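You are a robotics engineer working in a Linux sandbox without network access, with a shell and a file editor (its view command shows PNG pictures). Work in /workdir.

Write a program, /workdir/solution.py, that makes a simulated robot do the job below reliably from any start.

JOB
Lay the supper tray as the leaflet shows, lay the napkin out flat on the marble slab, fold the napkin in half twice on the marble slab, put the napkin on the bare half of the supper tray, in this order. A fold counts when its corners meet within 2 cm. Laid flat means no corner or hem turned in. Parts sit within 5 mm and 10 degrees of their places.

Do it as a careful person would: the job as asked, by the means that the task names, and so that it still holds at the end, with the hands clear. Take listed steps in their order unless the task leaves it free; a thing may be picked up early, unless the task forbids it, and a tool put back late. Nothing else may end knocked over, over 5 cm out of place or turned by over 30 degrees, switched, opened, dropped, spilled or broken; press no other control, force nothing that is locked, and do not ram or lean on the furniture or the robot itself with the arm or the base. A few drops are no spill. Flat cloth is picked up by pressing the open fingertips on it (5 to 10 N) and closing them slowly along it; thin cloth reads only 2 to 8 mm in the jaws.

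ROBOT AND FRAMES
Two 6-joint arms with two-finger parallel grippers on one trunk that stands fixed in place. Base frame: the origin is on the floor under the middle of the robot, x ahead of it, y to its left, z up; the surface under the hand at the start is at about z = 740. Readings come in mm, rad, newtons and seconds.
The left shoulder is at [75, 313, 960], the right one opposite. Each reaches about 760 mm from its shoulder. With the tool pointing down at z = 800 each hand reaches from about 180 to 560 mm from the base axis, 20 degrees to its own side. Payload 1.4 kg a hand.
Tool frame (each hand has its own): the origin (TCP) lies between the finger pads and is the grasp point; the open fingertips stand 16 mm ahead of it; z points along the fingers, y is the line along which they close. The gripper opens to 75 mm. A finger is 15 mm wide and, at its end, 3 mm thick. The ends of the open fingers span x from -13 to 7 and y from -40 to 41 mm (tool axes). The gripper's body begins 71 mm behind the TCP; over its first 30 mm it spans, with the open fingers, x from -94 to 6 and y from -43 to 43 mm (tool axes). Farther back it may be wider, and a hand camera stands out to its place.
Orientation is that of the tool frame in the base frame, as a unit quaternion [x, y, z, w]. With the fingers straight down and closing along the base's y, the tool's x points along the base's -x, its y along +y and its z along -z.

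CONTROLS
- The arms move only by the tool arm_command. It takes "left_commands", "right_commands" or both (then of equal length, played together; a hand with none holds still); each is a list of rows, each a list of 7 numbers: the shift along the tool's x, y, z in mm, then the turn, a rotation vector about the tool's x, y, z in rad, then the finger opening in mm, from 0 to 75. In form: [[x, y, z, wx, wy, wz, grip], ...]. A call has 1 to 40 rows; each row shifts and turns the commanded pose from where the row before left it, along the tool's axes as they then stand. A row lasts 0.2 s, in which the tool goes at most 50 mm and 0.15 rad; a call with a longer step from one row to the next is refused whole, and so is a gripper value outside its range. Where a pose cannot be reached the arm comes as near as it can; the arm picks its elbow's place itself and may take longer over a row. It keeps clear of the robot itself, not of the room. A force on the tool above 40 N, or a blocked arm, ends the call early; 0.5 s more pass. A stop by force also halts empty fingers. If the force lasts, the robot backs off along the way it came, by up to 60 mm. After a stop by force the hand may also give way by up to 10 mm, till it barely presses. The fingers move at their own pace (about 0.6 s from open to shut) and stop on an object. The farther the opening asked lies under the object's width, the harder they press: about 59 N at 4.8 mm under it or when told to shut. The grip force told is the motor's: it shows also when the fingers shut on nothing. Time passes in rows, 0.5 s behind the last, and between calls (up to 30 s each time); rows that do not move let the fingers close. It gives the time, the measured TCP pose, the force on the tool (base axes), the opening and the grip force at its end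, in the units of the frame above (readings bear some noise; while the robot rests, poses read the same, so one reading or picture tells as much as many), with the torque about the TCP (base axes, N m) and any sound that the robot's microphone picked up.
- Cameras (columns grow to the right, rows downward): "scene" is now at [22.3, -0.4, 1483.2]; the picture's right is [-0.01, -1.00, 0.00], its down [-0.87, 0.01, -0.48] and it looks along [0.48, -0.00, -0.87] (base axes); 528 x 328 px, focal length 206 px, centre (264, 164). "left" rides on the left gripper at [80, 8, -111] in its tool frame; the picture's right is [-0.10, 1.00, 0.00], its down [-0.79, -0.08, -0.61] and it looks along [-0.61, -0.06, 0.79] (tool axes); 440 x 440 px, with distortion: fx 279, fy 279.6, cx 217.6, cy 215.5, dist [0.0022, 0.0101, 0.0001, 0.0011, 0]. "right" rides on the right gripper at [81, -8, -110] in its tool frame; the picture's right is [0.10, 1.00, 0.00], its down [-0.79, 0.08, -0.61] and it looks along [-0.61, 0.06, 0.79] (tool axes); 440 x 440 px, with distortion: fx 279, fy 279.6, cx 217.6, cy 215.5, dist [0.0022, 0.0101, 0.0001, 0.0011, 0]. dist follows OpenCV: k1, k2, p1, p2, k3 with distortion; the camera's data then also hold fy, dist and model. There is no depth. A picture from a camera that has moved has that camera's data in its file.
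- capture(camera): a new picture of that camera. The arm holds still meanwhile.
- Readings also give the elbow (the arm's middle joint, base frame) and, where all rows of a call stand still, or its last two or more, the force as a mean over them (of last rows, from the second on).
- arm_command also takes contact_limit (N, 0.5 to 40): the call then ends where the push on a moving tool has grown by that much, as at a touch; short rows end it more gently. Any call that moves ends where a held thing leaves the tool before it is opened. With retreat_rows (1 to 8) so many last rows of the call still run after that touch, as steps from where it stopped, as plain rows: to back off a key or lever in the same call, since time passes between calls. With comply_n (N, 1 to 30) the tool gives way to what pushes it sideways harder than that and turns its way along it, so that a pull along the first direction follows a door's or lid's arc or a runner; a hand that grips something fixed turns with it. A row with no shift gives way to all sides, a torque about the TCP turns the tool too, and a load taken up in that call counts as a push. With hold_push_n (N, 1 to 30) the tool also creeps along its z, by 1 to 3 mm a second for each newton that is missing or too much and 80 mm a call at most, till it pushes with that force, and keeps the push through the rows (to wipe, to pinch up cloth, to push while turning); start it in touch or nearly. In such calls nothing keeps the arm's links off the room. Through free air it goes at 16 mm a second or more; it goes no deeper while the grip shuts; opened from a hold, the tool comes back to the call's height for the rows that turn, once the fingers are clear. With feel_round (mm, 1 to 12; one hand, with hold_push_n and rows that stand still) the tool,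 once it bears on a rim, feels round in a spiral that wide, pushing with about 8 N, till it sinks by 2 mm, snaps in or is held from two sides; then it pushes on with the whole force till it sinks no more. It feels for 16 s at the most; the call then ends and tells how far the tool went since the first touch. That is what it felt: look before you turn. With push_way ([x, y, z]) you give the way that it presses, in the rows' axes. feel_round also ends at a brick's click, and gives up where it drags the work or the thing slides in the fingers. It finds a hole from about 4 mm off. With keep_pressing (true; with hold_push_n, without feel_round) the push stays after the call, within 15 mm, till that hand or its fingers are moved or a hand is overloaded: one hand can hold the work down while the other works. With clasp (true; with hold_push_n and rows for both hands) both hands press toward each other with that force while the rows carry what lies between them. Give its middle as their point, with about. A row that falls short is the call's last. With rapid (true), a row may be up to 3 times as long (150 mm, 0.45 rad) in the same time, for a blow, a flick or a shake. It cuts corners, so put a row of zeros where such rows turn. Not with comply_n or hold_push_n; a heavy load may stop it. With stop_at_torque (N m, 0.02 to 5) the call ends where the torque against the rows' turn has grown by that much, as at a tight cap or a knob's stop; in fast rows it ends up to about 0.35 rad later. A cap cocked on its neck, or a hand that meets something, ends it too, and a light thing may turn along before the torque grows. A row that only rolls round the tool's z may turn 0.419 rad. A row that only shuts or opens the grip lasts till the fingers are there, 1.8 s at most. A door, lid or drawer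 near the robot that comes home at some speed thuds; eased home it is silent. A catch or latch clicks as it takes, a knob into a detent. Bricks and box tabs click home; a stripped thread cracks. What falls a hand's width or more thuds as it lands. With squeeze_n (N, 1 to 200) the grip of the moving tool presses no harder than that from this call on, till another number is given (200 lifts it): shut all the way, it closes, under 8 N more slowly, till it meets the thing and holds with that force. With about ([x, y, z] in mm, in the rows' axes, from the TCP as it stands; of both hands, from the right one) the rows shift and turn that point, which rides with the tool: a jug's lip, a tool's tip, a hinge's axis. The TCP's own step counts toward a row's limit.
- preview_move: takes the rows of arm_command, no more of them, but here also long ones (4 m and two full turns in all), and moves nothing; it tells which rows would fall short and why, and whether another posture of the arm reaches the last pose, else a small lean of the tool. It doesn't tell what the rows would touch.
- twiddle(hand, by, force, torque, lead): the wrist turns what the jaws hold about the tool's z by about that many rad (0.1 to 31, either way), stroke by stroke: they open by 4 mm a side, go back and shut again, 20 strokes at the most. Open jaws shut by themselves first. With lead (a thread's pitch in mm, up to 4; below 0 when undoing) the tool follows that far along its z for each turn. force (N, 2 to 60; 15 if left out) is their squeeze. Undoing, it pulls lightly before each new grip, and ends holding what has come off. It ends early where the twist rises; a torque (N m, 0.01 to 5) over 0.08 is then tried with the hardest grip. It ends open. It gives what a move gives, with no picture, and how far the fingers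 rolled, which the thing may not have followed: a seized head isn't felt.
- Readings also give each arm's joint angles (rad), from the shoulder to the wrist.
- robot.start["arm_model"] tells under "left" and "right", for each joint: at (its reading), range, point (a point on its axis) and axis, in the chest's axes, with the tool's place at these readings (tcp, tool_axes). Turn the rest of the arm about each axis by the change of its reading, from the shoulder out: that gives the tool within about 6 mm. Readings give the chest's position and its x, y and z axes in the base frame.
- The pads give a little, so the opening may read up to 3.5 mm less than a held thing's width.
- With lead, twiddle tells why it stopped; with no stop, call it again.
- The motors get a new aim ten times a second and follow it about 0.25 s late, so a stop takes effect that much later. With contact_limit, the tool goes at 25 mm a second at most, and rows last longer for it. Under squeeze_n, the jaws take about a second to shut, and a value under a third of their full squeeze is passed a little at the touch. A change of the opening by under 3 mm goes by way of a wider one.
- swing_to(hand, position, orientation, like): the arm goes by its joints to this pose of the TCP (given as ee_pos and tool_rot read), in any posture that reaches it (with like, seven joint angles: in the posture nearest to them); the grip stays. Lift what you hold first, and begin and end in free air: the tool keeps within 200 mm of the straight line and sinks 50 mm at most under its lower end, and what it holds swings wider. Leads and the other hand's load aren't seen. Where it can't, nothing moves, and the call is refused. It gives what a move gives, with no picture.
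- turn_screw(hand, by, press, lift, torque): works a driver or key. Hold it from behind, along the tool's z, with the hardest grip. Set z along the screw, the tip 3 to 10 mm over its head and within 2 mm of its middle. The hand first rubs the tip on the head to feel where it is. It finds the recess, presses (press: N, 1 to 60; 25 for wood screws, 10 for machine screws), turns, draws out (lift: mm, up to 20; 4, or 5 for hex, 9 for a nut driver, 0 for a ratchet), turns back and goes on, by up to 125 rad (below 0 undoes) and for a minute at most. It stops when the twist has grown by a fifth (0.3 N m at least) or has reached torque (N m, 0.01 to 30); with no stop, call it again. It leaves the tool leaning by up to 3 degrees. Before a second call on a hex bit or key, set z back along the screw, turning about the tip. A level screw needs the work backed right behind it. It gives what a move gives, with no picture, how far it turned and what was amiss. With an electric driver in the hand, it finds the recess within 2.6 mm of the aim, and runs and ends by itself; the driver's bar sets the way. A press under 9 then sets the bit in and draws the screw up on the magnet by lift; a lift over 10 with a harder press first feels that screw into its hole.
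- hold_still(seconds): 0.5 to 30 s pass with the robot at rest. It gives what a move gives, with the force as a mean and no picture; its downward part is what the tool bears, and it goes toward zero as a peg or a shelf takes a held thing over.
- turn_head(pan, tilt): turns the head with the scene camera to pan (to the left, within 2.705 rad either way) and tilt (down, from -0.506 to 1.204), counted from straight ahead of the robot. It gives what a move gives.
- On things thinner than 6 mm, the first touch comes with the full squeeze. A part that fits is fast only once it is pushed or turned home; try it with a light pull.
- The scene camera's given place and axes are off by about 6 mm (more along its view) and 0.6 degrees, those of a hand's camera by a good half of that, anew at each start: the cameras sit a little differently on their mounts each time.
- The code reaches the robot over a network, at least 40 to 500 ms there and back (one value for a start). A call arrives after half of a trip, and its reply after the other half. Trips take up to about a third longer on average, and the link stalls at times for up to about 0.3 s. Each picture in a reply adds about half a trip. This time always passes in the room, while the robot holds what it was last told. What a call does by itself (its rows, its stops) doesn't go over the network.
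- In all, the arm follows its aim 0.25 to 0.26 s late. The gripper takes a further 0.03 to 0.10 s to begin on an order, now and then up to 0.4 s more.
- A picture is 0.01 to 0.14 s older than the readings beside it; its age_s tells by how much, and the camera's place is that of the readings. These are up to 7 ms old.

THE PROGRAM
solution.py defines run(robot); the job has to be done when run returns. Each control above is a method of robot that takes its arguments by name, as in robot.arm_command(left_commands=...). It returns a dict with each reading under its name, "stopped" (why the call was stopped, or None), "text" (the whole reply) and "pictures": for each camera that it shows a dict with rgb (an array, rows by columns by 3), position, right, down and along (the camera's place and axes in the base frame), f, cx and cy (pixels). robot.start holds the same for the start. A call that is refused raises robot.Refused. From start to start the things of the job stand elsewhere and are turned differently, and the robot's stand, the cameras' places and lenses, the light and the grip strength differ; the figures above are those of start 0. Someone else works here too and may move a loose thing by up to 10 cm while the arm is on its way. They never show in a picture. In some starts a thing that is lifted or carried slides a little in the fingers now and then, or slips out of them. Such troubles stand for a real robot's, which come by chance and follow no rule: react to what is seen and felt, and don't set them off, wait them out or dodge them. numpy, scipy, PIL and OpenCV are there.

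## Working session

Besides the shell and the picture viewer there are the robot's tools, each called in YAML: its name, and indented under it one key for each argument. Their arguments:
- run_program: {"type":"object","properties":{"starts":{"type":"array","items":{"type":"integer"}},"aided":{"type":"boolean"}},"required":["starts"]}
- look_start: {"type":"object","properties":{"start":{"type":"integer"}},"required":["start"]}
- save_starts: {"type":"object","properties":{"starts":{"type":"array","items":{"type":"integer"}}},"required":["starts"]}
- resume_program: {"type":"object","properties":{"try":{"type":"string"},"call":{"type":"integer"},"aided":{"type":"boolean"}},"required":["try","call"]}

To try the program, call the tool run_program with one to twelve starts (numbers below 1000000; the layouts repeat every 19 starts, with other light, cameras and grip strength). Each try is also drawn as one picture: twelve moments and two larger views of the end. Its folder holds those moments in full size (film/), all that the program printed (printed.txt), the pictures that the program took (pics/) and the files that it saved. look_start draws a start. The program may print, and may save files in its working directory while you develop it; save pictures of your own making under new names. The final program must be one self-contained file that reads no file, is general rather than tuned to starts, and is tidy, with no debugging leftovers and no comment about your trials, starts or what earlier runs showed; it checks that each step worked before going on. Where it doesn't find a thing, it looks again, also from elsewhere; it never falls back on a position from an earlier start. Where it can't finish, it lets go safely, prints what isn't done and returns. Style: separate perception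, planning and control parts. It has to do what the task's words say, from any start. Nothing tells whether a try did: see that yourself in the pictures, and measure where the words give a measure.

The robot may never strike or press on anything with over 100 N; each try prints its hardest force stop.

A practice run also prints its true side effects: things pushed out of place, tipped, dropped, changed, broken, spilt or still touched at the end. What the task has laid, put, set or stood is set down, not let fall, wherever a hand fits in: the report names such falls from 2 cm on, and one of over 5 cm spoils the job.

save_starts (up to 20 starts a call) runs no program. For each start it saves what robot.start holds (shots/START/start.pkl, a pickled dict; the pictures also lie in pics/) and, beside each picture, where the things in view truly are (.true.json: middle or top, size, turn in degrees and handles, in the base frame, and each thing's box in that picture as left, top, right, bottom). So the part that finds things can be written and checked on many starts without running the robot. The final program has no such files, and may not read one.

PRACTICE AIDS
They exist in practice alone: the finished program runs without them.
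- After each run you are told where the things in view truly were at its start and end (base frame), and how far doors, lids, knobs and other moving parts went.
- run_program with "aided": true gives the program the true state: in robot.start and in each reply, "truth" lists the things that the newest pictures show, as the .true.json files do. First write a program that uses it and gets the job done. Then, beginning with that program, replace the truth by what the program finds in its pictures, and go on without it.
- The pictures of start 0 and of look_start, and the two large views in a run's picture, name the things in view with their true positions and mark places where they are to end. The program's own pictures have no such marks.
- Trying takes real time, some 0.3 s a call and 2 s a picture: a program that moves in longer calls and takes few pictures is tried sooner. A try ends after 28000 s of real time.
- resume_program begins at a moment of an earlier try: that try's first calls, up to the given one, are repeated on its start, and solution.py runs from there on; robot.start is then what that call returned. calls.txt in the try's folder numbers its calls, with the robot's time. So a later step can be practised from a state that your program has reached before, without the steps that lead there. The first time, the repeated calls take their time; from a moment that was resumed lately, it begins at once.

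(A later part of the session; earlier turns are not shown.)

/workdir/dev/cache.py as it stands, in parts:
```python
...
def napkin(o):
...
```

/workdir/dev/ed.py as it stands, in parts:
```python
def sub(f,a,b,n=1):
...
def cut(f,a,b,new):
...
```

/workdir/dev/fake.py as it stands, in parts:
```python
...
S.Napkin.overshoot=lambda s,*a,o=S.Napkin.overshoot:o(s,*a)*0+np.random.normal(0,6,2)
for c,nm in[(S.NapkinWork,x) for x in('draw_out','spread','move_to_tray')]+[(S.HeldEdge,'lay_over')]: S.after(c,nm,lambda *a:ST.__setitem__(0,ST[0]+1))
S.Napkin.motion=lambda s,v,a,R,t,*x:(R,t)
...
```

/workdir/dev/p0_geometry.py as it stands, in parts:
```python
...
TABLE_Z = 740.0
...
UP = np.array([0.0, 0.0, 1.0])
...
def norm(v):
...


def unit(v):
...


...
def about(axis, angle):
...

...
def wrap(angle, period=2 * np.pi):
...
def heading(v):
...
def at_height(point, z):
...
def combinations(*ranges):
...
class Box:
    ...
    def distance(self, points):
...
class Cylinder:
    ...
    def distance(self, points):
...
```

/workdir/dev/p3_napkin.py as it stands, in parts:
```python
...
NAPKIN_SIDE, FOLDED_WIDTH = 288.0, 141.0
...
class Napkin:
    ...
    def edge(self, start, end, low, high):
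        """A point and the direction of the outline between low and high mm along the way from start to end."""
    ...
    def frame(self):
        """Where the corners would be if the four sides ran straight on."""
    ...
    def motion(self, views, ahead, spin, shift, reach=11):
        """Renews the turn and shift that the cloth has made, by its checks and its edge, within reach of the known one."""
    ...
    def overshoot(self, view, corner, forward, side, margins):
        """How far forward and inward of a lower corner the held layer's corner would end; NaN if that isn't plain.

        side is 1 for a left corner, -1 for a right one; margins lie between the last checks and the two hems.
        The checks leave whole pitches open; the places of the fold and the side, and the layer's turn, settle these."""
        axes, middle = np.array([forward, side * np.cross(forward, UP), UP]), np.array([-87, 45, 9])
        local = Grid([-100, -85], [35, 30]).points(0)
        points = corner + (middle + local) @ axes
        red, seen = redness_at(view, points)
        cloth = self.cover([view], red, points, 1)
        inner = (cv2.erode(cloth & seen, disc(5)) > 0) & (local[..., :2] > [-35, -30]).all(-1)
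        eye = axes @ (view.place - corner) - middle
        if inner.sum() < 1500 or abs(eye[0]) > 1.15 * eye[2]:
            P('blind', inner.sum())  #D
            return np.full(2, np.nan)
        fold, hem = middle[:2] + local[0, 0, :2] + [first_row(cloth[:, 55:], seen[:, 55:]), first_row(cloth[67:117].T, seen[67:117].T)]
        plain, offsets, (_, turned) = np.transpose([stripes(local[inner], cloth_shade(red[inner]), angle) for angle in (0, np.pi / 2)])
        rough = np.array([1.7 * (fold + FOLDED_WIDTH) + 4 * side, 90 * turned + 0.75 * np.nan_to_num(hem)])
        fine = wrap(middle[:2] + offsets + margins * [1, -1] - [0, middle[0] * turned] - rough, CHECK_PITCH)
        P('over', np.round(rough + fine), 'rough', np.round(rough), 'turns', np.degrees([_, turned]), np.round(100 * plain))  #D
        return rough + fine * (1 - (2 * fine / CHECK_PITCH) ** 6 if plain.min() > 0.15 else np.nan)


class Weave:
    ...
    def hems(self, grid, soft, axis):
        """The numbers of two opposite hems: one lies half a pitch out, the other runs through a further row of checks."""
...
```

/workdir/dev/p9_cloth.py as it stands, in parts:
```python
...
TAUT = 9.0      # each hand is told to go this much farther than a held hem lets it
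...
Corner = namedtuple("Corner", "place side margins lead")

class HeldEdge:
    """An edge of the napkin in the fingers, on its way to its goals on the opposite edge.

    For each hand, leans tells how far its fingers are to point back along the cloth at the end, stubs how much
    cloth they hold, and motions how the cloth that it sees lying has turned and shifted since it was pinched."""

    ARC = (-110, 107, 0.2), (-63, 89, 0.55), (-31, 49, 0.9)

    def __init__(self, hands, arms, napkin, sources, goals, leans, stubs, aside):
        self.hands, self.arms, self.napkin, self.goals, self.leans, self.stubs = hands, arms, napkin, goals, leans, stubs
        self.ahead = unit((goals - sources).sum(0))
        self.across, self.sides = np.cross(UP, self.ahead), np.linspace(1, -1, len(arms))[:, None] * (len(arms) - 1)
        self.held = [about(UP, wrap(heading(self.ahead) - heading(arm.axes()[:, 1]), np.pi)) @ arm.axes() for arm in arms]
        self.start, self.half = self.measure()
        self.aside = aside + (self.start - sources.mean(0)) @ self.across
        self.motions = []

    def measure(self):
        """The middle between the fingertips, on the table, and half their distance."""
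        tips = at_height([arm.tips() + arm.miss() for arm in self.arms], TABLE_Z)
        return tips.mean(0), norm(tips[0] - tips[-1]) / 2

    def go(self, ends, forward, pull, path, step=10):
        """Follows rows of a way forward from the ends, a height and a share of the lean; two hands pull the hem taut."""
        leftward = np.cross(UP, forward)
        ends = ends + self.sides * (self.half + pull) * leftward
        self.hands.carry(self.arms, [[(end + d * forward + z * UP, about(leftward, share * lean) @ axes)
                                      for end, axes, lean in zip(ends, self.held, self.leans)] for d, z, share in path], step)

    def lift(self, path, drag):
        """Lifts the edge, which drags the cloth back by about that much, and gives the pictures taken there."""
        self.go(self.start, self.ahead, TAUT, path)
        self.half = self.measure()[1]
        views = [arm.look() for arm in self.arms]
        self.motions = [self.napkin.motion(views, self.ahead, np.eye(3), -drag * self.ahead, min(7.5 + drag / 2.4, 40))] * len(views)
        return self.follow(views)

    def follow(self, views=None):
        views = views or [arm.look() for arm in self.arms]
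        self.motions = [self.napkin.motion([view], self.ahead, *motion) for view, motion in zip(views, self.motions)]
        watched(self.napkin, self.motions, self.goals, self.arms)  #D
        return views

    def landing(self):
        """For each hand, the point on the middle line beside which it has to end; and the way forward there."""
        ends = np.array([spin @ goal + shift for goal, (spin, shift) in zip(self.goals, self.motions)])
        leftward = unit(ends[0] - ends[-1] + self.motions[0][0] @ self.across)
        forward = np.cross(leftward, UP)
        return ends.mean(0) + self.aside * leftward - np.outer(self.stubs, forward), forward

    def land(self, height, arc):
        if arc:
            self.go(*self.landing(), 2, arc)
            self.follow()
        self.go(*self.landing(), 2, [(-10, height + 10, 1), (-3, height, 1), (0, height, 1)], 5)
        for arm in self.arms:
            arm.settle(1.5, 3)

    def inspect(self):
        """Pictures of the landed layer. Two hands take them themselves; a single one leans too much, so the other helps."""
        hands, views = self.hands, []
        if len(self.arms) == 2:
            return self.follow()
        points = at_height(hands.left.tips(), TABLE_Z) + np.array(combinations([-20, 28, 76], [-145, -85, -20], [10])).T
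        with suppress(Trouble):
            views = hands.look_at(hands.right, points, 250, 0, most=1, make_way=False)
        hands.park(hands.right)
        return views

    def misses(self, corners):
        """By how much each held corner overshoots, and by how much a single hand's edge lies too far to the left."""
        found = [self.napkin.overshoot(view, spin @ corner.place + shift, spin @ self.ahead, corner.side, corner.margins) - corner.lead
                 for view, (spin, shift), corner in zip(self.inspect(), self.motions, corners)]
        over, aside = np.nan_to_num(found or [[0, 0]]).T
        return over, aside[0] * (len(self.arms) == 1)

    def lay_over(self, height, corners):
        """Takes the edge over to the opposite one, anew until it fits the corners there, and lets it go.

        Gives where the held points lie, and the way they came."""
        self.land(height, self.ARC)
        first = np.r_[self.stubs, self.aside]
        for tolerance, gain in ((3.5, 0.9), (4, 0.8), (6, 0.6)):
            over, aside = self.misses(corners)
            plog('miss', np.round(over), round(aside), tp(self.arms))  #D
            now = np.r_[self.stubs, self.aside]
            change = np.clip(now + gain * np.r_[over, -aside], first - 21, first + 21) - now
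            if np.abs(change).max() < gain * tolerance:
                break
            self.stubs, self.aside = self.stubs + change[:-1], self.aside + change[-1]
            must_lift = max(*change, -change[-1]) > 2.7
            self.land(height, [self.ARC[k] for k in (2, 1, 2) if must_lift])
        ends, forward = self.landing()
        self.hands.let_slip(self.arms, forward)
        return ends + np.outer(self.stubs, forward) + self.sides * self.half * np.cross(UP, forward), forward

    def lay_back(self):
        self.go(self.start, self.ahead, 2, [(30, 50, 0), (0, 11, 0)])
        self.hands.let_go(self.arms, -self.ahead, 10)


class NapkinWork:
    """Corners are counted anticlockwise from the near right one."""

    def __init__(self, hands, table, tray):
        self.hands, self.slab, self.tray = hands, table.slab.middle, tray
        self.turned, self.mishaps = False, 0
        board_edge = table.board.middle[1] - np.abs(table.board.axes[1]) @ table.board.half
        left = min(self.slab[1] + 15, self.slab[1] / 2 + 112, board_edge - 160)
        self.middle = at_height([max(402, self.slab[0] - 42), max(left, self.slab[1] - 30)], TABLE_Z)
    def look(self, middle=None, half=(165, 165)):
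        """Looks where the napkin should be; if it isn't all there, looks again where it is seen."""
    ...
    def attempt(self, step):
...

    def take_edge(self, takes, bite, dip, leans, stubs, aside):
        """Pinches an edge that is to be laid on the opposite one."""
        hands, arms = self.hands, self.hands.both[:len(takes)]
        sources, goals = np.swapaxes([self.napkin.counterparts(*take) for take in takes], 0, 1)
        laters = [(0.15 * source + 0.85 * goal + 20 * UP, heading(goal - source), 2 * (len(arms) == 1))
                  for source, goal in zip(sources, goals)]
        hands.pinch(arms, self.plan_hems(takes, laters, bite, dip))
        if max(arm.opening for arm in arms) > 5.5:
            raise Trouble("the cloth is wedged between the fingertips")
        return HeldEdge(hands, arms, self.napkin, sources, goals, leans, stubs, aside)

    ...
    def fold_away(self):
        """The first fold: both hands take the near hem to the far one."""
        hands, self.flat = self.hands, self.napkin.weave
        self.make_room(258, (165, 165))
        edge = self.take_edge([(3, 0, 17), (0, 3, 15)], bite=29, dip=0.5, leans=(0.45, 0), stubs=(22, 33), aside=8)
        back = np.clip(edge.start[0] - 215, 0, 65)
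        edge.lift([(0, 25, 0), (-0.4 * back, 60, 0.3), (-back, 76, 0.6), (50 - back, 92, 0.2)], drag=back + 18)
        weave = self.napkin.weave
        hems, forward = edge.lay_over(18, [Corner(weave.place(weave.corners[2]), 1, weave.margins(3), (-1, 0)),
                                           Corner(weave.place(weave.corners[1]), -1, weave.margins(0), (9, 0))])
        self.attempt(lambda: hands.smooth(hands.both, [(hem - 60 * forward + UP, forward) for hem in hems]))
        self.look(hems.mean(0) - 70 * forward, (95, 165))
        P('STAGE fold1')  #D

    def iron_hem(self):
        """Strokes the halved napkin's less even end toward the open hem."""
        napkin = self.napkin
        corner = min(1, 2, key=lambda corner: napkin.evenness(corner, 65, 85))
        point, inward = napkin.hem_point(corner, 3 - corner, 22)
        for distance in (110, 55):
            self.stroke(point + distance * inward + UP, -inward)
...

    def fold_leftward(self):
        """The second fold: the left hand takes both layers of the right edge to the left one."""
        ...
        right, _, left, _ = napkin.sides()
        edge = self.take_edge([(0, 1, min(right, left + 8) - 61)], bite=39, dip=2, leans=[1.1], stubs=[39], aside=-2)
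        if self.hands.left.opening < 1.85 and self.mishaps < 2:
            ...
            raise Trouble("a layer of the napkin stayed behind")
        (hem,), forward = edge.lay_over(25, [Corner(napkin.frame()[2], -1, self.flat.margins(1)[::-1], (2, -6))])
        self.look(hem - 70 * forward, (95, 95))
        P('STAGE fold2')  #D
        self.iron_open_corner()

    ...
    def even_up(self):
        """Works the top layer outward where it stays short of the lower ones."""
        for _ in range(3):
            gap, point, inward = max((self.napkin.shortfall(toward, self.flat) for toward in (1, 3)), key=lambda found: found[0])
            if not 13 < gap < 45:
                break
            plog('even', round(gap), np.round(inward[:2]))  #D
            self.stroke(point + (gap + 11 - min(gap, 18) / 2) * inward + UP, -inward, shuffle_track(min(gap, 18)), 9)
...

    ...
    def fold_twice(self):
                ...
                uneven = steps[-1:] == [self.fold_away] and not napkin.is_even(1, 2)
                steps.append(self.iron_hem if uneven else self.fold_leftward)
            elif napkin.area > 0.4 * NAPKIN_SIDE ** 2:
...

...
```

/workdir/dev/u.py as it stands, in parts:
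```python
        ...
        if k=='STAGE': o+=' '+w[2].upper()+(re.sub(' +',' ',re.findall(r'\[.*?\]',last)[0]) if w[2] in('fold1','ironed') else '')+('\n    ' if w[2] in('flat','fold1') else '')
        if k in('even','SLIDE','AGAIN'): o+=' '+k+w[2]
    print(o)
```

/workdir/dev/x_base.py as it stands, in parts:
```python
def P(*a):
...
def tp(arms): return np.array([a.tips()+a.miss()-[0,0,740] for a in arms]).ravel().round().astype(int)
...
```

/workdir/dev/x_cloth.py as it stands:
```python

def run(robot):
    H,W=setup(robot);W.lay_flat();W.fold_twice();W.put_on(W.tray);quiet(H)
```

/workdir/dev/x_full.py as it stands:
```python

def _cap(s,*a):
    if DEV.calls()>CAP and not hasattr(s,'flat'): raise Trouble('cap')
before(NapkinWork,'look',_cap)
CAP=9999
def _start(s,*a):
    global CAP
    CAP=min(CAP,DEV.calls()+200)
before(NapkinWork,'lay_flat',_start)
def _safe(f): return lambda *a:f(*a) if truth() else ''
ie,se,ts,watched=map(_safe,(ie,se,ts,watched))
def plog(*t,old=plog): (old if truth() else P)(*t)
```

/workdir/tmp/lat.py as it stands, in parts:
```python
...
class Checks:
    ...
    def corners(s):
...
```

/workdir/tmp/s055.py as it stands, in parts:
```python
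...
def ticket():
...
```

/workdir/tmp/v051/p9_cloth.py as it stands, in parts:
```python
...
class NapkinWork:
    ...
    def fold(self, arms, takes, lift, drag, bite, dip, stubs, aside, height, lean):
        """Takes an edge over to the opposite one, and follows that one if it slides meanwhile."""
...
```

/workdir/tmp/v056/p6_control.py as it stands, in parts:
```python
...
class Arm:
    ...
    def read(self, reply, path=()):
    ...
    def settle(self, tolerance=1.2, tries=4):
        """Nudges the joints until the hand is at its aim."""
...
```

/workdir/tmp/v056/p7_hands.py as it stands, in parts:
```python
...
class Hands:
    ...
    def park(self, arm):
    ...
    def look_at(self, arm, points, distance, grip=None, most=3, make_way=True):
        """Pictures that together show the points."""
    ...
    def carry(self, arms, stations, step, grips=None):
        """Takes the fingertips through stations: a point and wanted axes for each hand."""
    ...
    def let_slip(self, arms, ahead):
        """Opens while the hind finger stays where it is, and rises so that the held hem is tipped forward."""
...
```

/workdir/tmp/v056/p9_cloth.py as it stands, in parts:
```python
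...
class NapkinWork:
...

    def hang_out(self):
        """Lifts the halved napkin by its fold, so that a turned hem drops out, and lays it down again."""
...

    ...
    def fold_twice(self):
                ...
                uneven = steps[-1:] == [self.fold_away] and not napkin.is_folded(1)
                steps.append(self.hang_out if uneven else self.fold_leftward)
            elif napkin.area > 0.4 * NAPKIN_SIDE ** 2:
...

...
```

View /workdir/tmp/a.png

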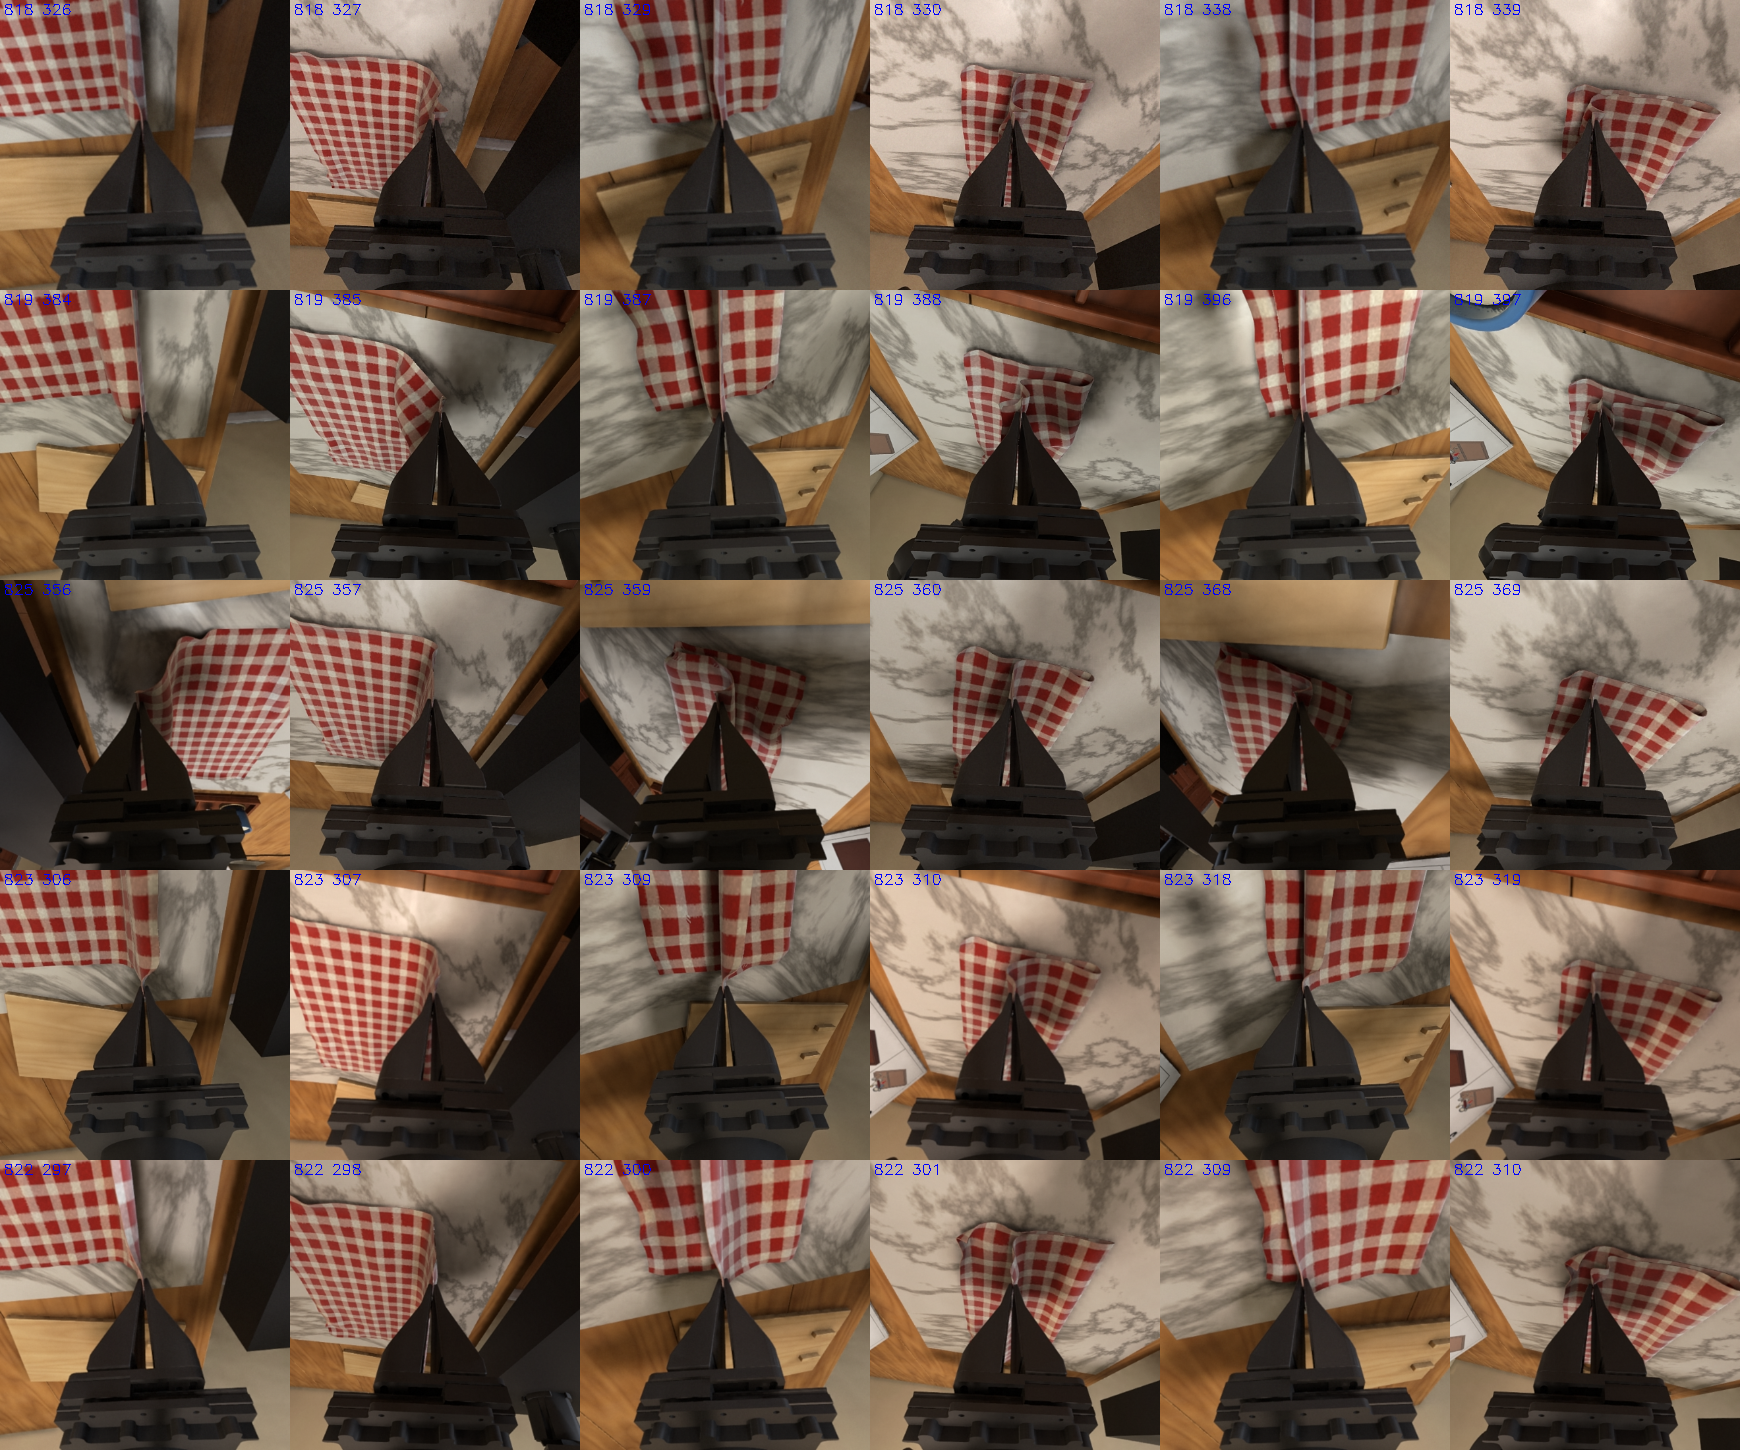

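```bash
cd /workdir/dev; mkdir -p ../tmp/v058; cp p[0-9]*.py ../tmp/v058/; cat > /tmp/e.py <<'E'
from ed import *
F='p9_cloth.py'
cut(F,'class HeldEdge:','class NapkinWork:','''class HeldEdge:
    """An edge of the napkin in the fingers, on its way to its goals on the opposite edge.

    A path has rows of a way forward, a height and a share of the lean; ARC is the one that ends above the goals.
    For each hand, LEANS tells how far its fingers point back along the cloth at the end and STUBS how much cloth
    they hold. The edge lands at HEIGHT and ASIDE to the left; no more than MOST_LIFTED of the cloth may hang."""

    def __init__(self, hands, arms, napkin, sources, goals):
        self.hands, self.arms, self.napkin, self.goals = hands, arms, napkin, goals
        self.ahead = unit((goals - sources).sum(0))
        self.across, self.sides = np.cross(UP, self.ahead), np.linspace(1, -1, len(arms))[:, None] * (len(arms) - 1)
        self.held = [about(UP, wrap(heading(self.ahead) - heading(arm.axes()[:, 1]), np.pi)) @ arm.axes() for arm in arms]
        self.start, self.half = self.measure()
        self.stubs, self.aside = np.array(self.STUBS, float), self.ASIDE + (self.start - sources.mean(0)) @ self.across
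        self.motions = []       # for each hand, how the cloth that it sees lying has turned and shifted since the pinch

    def measure(self):
        """The middle between the fingertips, on the table, and half their distance."""
        tips = at_height([arm.tips() + arm.miss() for arm in self.arms], TABLE_Z)
        return tips.mean(0), norm(tips[0] - tips[-1]) / 2

    def go(self, ends, forward, path, pull=2.0, step=10, leans=None):
        """Follows a path that is counted from the ends; two hands pull the hem taut."""
        leftward = np.cross(UP, forward)
        hands = list(zip(ends + self.sides * (self.half + pull) * leftward, self.MOST_LIFTED - self.stubs, leans or self.LEANS, self.held))
        self.hands.carry(self.arms, [[(end + d * forward + min(z, top) * UP, about(leftward, share * lean) @ axes)
                                      for end, top, lean, axes in hands] for d, z, share in path], step)

    def lift(self, path, drag):
        """Lifts the edge, which drags the cloth back by about that much, and gives the pictures taken there."""
        self.go(self.start, self.ahead, path, TAUT, leans=(1, 1))
        self.half = self.measure()[1]
        views = [arm.look() for arm in self.arms]
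        self.motions = [self.napkin.motion(views, self.ahead, np.eye(3), -drag * self.ahead, min(7 + drag / 2, 40))] * len(views)
        P('dragged', round(drag), np.round(self.motions[0][0] @ self.goals.mean(0) + self.motions[0][1] - self.goals.mean(0)))  #D
        return self.follow(views)

    def follow(self, views=None):
        views = views or [arm.look() for arm in self.arms]
        self.motions = [self.napkin.motion([view], self.ahead, *motion) for view, motion in zip(views, self.motions)]
        watched(self.napkin, self.motions, self.goals, self.arms)  #D
        return views

    def landing(self):
        """For each hand, the point on the middle line beside which it has to end; and the way forward there."""
        ends = np.array([spin @ goal + shift for goal, (spin, shift) in zip(self.goals, self.motions)])
        leftward = unit(ends[0] - ends[-1] + self.motions[0][0] @ self.across)
        forward = np.cross(leftward, UP)
        return ends.mean(0) + self.aside * leftward - np.outer(self.stubs, forward), forward

    def land(self, arc=()):
        if arc:
            self.go(*self.landing(), arc)
            self.follow()
        self.go(*self.landing(), [(-10, self.HEIGHT + 10, 1), (-3, self.HEIGHT, 1), (0, self.HEIGHT, 1)], step=5)
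        for arm in self.arms:
            arm.settle(1.5, 3)

    def misses(self, views, corners):
        """By how much each held corner is seen to land too far forward and inward; 0 where that can't be seen."""
        return np.nan_to_num([self.napkin.overshoot(view, spin @ place + shift, spin @ self.ahead, side, margins) - lead
                              for view, (spin, shift), (place, side, margins, lead) in zip(views, self.motions, corners)])

    def let_go(self):
        """Gives where the held points lie, and the way they came."""
        ends, forward = self.landing()
        self.hands.let_slip(self.arms, forward)
        return ends + np.outer(self.stubs, forward) + self.sides * self.half * np.cross(UP, forward), forward


class HeldHem(HeldEdge):
    """The near hem in both hands, for the first fold."""

    ARC = (-108, 105, 0.2), (-68, 85, 0.55), (-32, 49, 0.9)
    LEANS, STUBS, HEIGHT, ASIDE, MOST_LIFTED = (0.45, 0), (20, 35), 18, 7.5, 131

    def swing_over(self, rise=False):
        """Draws the cloth straight and toward the robot, and takes the hem over to the far one."""
        back = np.clip(self.start[0] - 215, 0, 70)
        rise = [(0, 23, 0), (-0.4 * back, 42, 0.13)] if rise else []
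        self.lift([*rise, (-back, 50, 0.27), (22 - back, 75, 0.27), (58 - back, 92, 0.18)], drag=back + 5)
        self.land(self.ARC)

    def fit(self, corners):
        """A corner that stays short is drawn on. Cloth can't be pushed, so one that overshoots is laid anew."""
        for limit in (9, 12, 15, 20):
            over = self.misses(self.follow(), corners)[:, 0]
            plog('miss', np.round(over), tp(self.arms))  #D
            limit = limit - 99 * forced()  #D
            if over.max() > limit:
                self.stubs += np.clip(over / 2, -4, 8)
                self.go(*self.landing(), self.ARC[::-1])
                self.swing_over()
                continue
            short = np.clip(-over, 0, np.maximum(self.stubs - self.STUBS + 20, 0))
            if short.max() < 3.5:
                break
            self.stubs -= short
            self.land()


class HeldSide(HeldEdge):
    """Both layers of the right edge in the left hand, for the second fold."""

    ARC = (-110, 107, 0.2), (-63, 89, 0.55), (-31, 49, 0.9)
    LEANS, STUBS, HEIGHT, ASIDE, MOST_LIFTED = (1.1,), (39,), 25, -2, np.inf

    def peek(self):
        """The left hand leans too much to see the landed layer, so the right one takes a picture if it can."""
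        hands, views = self.hands, []
        points = at_height(hands.left.tips(), TABLE_Z) + np.array(combinations([-20, 28, 76], [-145, -85, -20], [10])).T
        with suppress(Trouble):
            views = hands.look_at(hands.right, points, 250, 0, most=1, make_way=False)
        hands.park(hands.right)
        return views

    def fit(self, corner):
        """Lands the edge anew until it fits the corner; it is lifted again unless it only has to be drawn on."""
        for tolerance in (3.5, 4.5, 6):
            miss = self.misses(self.peek(), [corner]).ravel()
            plog('miss', np.round(miss), tp(self.arms))  #D
            if (np.abs(miss) < tolerance).all():
                break
            over, aside = np.clip(miss * [0.8, 0.6], -16, 16)
            self.stubs, self.aside = np.clip(self.stubs + over, 18, 58), self.aside - aside
            self.land([self.ARC[k] for k in (2, 1, 2)] if max(miss[0], abs(miss[1])) > 3.5 else ())

    def lay_back(self):
        self.go(self.start, self.ahead, [(30, 50, 0), (0, 11, 0)])
        self.hands.let_go(self.arms, -self.ahead, 10)


''')
sub(F,"def take_edge(self, takes, bite, dip, leans, stubs, aside):","def take_edge(self, kind, takes, bite, dip):")
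sub(F,"return HeldEdge(hands, arms, self.napkin, sources, goals, leans, stubs, aside)","return kind(hands, arms, self.napkin, sources, goals)")
cut(F,"        edge = self.take_edge([(3, 0, 17)","        self.attempt(lambda: hands.smooth",'''        hem, weave = self.take_edge(HeldHem, [(3, 0, 17), (0, 3, 15)], bite=29, dip=0.5), self.napkin.weave
        hem.swing_over(rise=True)
        hem.fit([Corner(weave.place(weave.corners[2]), 1, weave.margins(3), (2, 0)),
                 Corner(weave.place(weave.corners[1]), -1, weave.margins(0), (8, 0))])
        ends, forward = hem.let_go()
''')
sub(F,"[(hem - 60 * forward + UP, forward) for hem in hems]","[(end - 60 * forward + UP, forward) for end in ends]")
sub(F,"self.look(hems.mean(0) - 70","self.look(ends.mean(0) - 70")
old=open('../tmp/v056/p9_cloth.py').read()
cut(F,"    def iron_hem(","    def fold_leftward",old[old.index("    def hang_out("):old.index("    def fold_leftward")])
sub(F,"self.iron_hem if","self.hang_out if")
sub(F,"self.take_edge([(0, 1, min(right, left + 8) - 61)], bite=39, dip=2, leans=[1.1], stubs=[39], aside=-2)","self.take_edge(HeldSide, [(0, 1, min(right, left + 8) - 61)], bite=39, dip=2)")
cut(F,"        (hem,), forward = edge.lay_over(","        P('STAGE fold2')",'''        edge.land(edge.ARC)
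        edge.fit(Corner(napkin.frame()[2], -1, self.flat.margins(1)[::-1], (-1, -6)))
        (end,), forward = edge.let_go()
        self.look(end - 70 * forward, (95, 95))
''')
sub(F,'''        for _ in range(3):
            gap, point, inward = max(''','''        before = 45
        for _ in range(3):
            gap, point, inward = max(''')
sub(F,'''            if not 13 < gap < 45:
                break
''','''            if not 14 < gap < before:
                break
            before = gap - 1
''')
sub('p3_napkin.py',"1.7 * (fold + FOLDED_WIDTH) + 4 * side","1.7 * (fold + FOLDED_WIDTH + side)")
open('x_full.py','a').write('''
_F=[ticket()%3==0]
def forced():
    f,_F[0]=_F[0],False
    if f: P('FORCED')
    return f
''')
sub('u.py',"('even','SLIDE','AGAIN'): o+=' '+k+w[2]","('even','SLIDE','AGAIN','FORCED','dragged'): o+=' '+k[:4]+' '.join(w[2:3+2*(k=='dragged')])")
sub('fake.py',"(S.HeldEdge,'lay_over')","(S.HeldEdge,'let_go')")
E
PYTHONPATH=. python3 /tmp/e.py; cd ..; sh b.sh x_full.py x_cloth.py; (cd /workdir; ST=3 python3 dev/fake.py 3; grep "miss\|landed\|TROUB\|FORC" tmp/out.txt | cut -c1-100; ST=3 python3 dev/fake.py 9 8;  grep "miss\|landed\|TROUB\|FORC" tmp/out.txt | cut -c1-100)
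```

```text
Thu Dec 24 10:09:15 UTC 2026
CRASH FileNotFoundError(2, 'No such file or directory')
real time 0 cpu 1 MB 92
3 [] e 2609, in begin
    now=robot.start;Lg=pickle.load(open(f'/workdir/runs/{resume}/log.pkl','rb'));robot.start=Lg[0][2];H=Hands(robot)
                                   ~~~~^^^^^^^^^^^^^^^^^^^^^^^^^^^^^^^^^^^^^^^^
FileNotFoundError: [Errno 2] No such file or directory: '/workdir/runs/None/log.pkl'


CRASH FileNotFoundError(2, 'No such file or directory')
real time 0 cpu 1 MB 92
9 [] e 2609, in begin
    now=robot.start;Lg=pickle.load(open(f'/workdir/runs/{resume}/log.pkl','rb'));robot.start=Lg[0][2];H=Hands(robot)
                                   ~~~~^^^^^^^^^^^^^^^^^^^^^^^^^^^^^^^^^^^^^^^^
FileNotFoundError: [Errno 2] No such file or directory: '/workdir/runs/None/log.pkl'


CRASH FileNotFoundError(2, 'No such file or directory')
real time 0 cpu 1 MB 95
8 [] e 2609, in begin
    now=robot.start;Lg=pickle.load(open(f'/workdir/runs/{resume}/log.pkl','rb'));robot.start=Lg[0][2];H=Hands(robot)
                                   ~~~~^^^^^^^^^^^^^^^^^^^^^^^^^^^^^^^^^^^^^^^^
FileNotFoundError: [Errno 2] No such file or directory: '/workdir/runs/None/log.pkl'
```

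```bash
cd /workdir && cat b.sh && ls dev | head -100 && wc -l dev/p[0-9]*.py
```

```text
cd /workdir/dev; cat p[0-9]*.py x_base.py "$@" devlog.py > ../solution.py; python3 -m py_compile ../solution.py; date
rm -rf /workdir/tmp/lock*
ba.py
bundle.py
cache.py
devlog.py
ed.py
f1.py
fake.py
fake2.py
fit.py
fit2.py
fl.py
fr.py
g.sh
kin0.py
lag.py
land.py
lays.py
lg.py
ov.py
oz.py
p0_geometry.py
p1_views.py
p2_things.py
p3_napkin.py
p4_planning.py
p5_a_itemplan.py
p5_clothplan.py
p6_control.py
p7_hands.py
p8_items.py
p9_cloth.py
p9z_job.py
pv.py
pz.py
reg.py
reg2.py
rel.py
resid.py
sets.py
st.py
stiff.py
stops.py
sv.py
t_cd.py
t_drag.py
t_elev.py
t_even.py
t_f1.py
t_f2.py
t_f3.py
t_fan.py
t_find.py
t_flip.py
t_g.py
t_gap.py
t_h.py
t_hang.py
t_hold.py
t_i.py
t_items.py
t_j.py
t_l1.py
t_lf.py
t_m.py
t_m2.py
t_m3.py
t_mc.py
t_mi.py
t_mot.py
t_mot2.py
t_o2.py
t_o3.py
t_o4.py
t_on.py
t_os.py
t_p2.py
t_p3.py
t_ph.py
t_pk.py
t_pk2.py
t_pk3.py
t_pk4.py
t_pk5.py
t_pk6.py
t_plan.py
t_plan2.py
t_prof.py
t_rot.py
t_rw.py
t_s.py
t_seat.py
t_st.py
t_t4.py
t_table.py
t_top.py
t_top2.py
t_top3.py
t_tr.py
t_tr2.py
t_tr3.py
   285 dev/p0_geometry.py
   271 dev/p1_views.py
   325 dev/p2_things.py
   272 dev/p3_napkin.py
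   127 dev/p4_planning.py
    91 dev/p5_a_itemplan.py
   110 dev/p5_clothplan.py
   178 dev/p6_control.py
   179 dev/p7_hands.py
   244 dev/p8_items.py
   458 dev/p9_cloth.py
    60 dev/p9z_job.py
  2600 total
```

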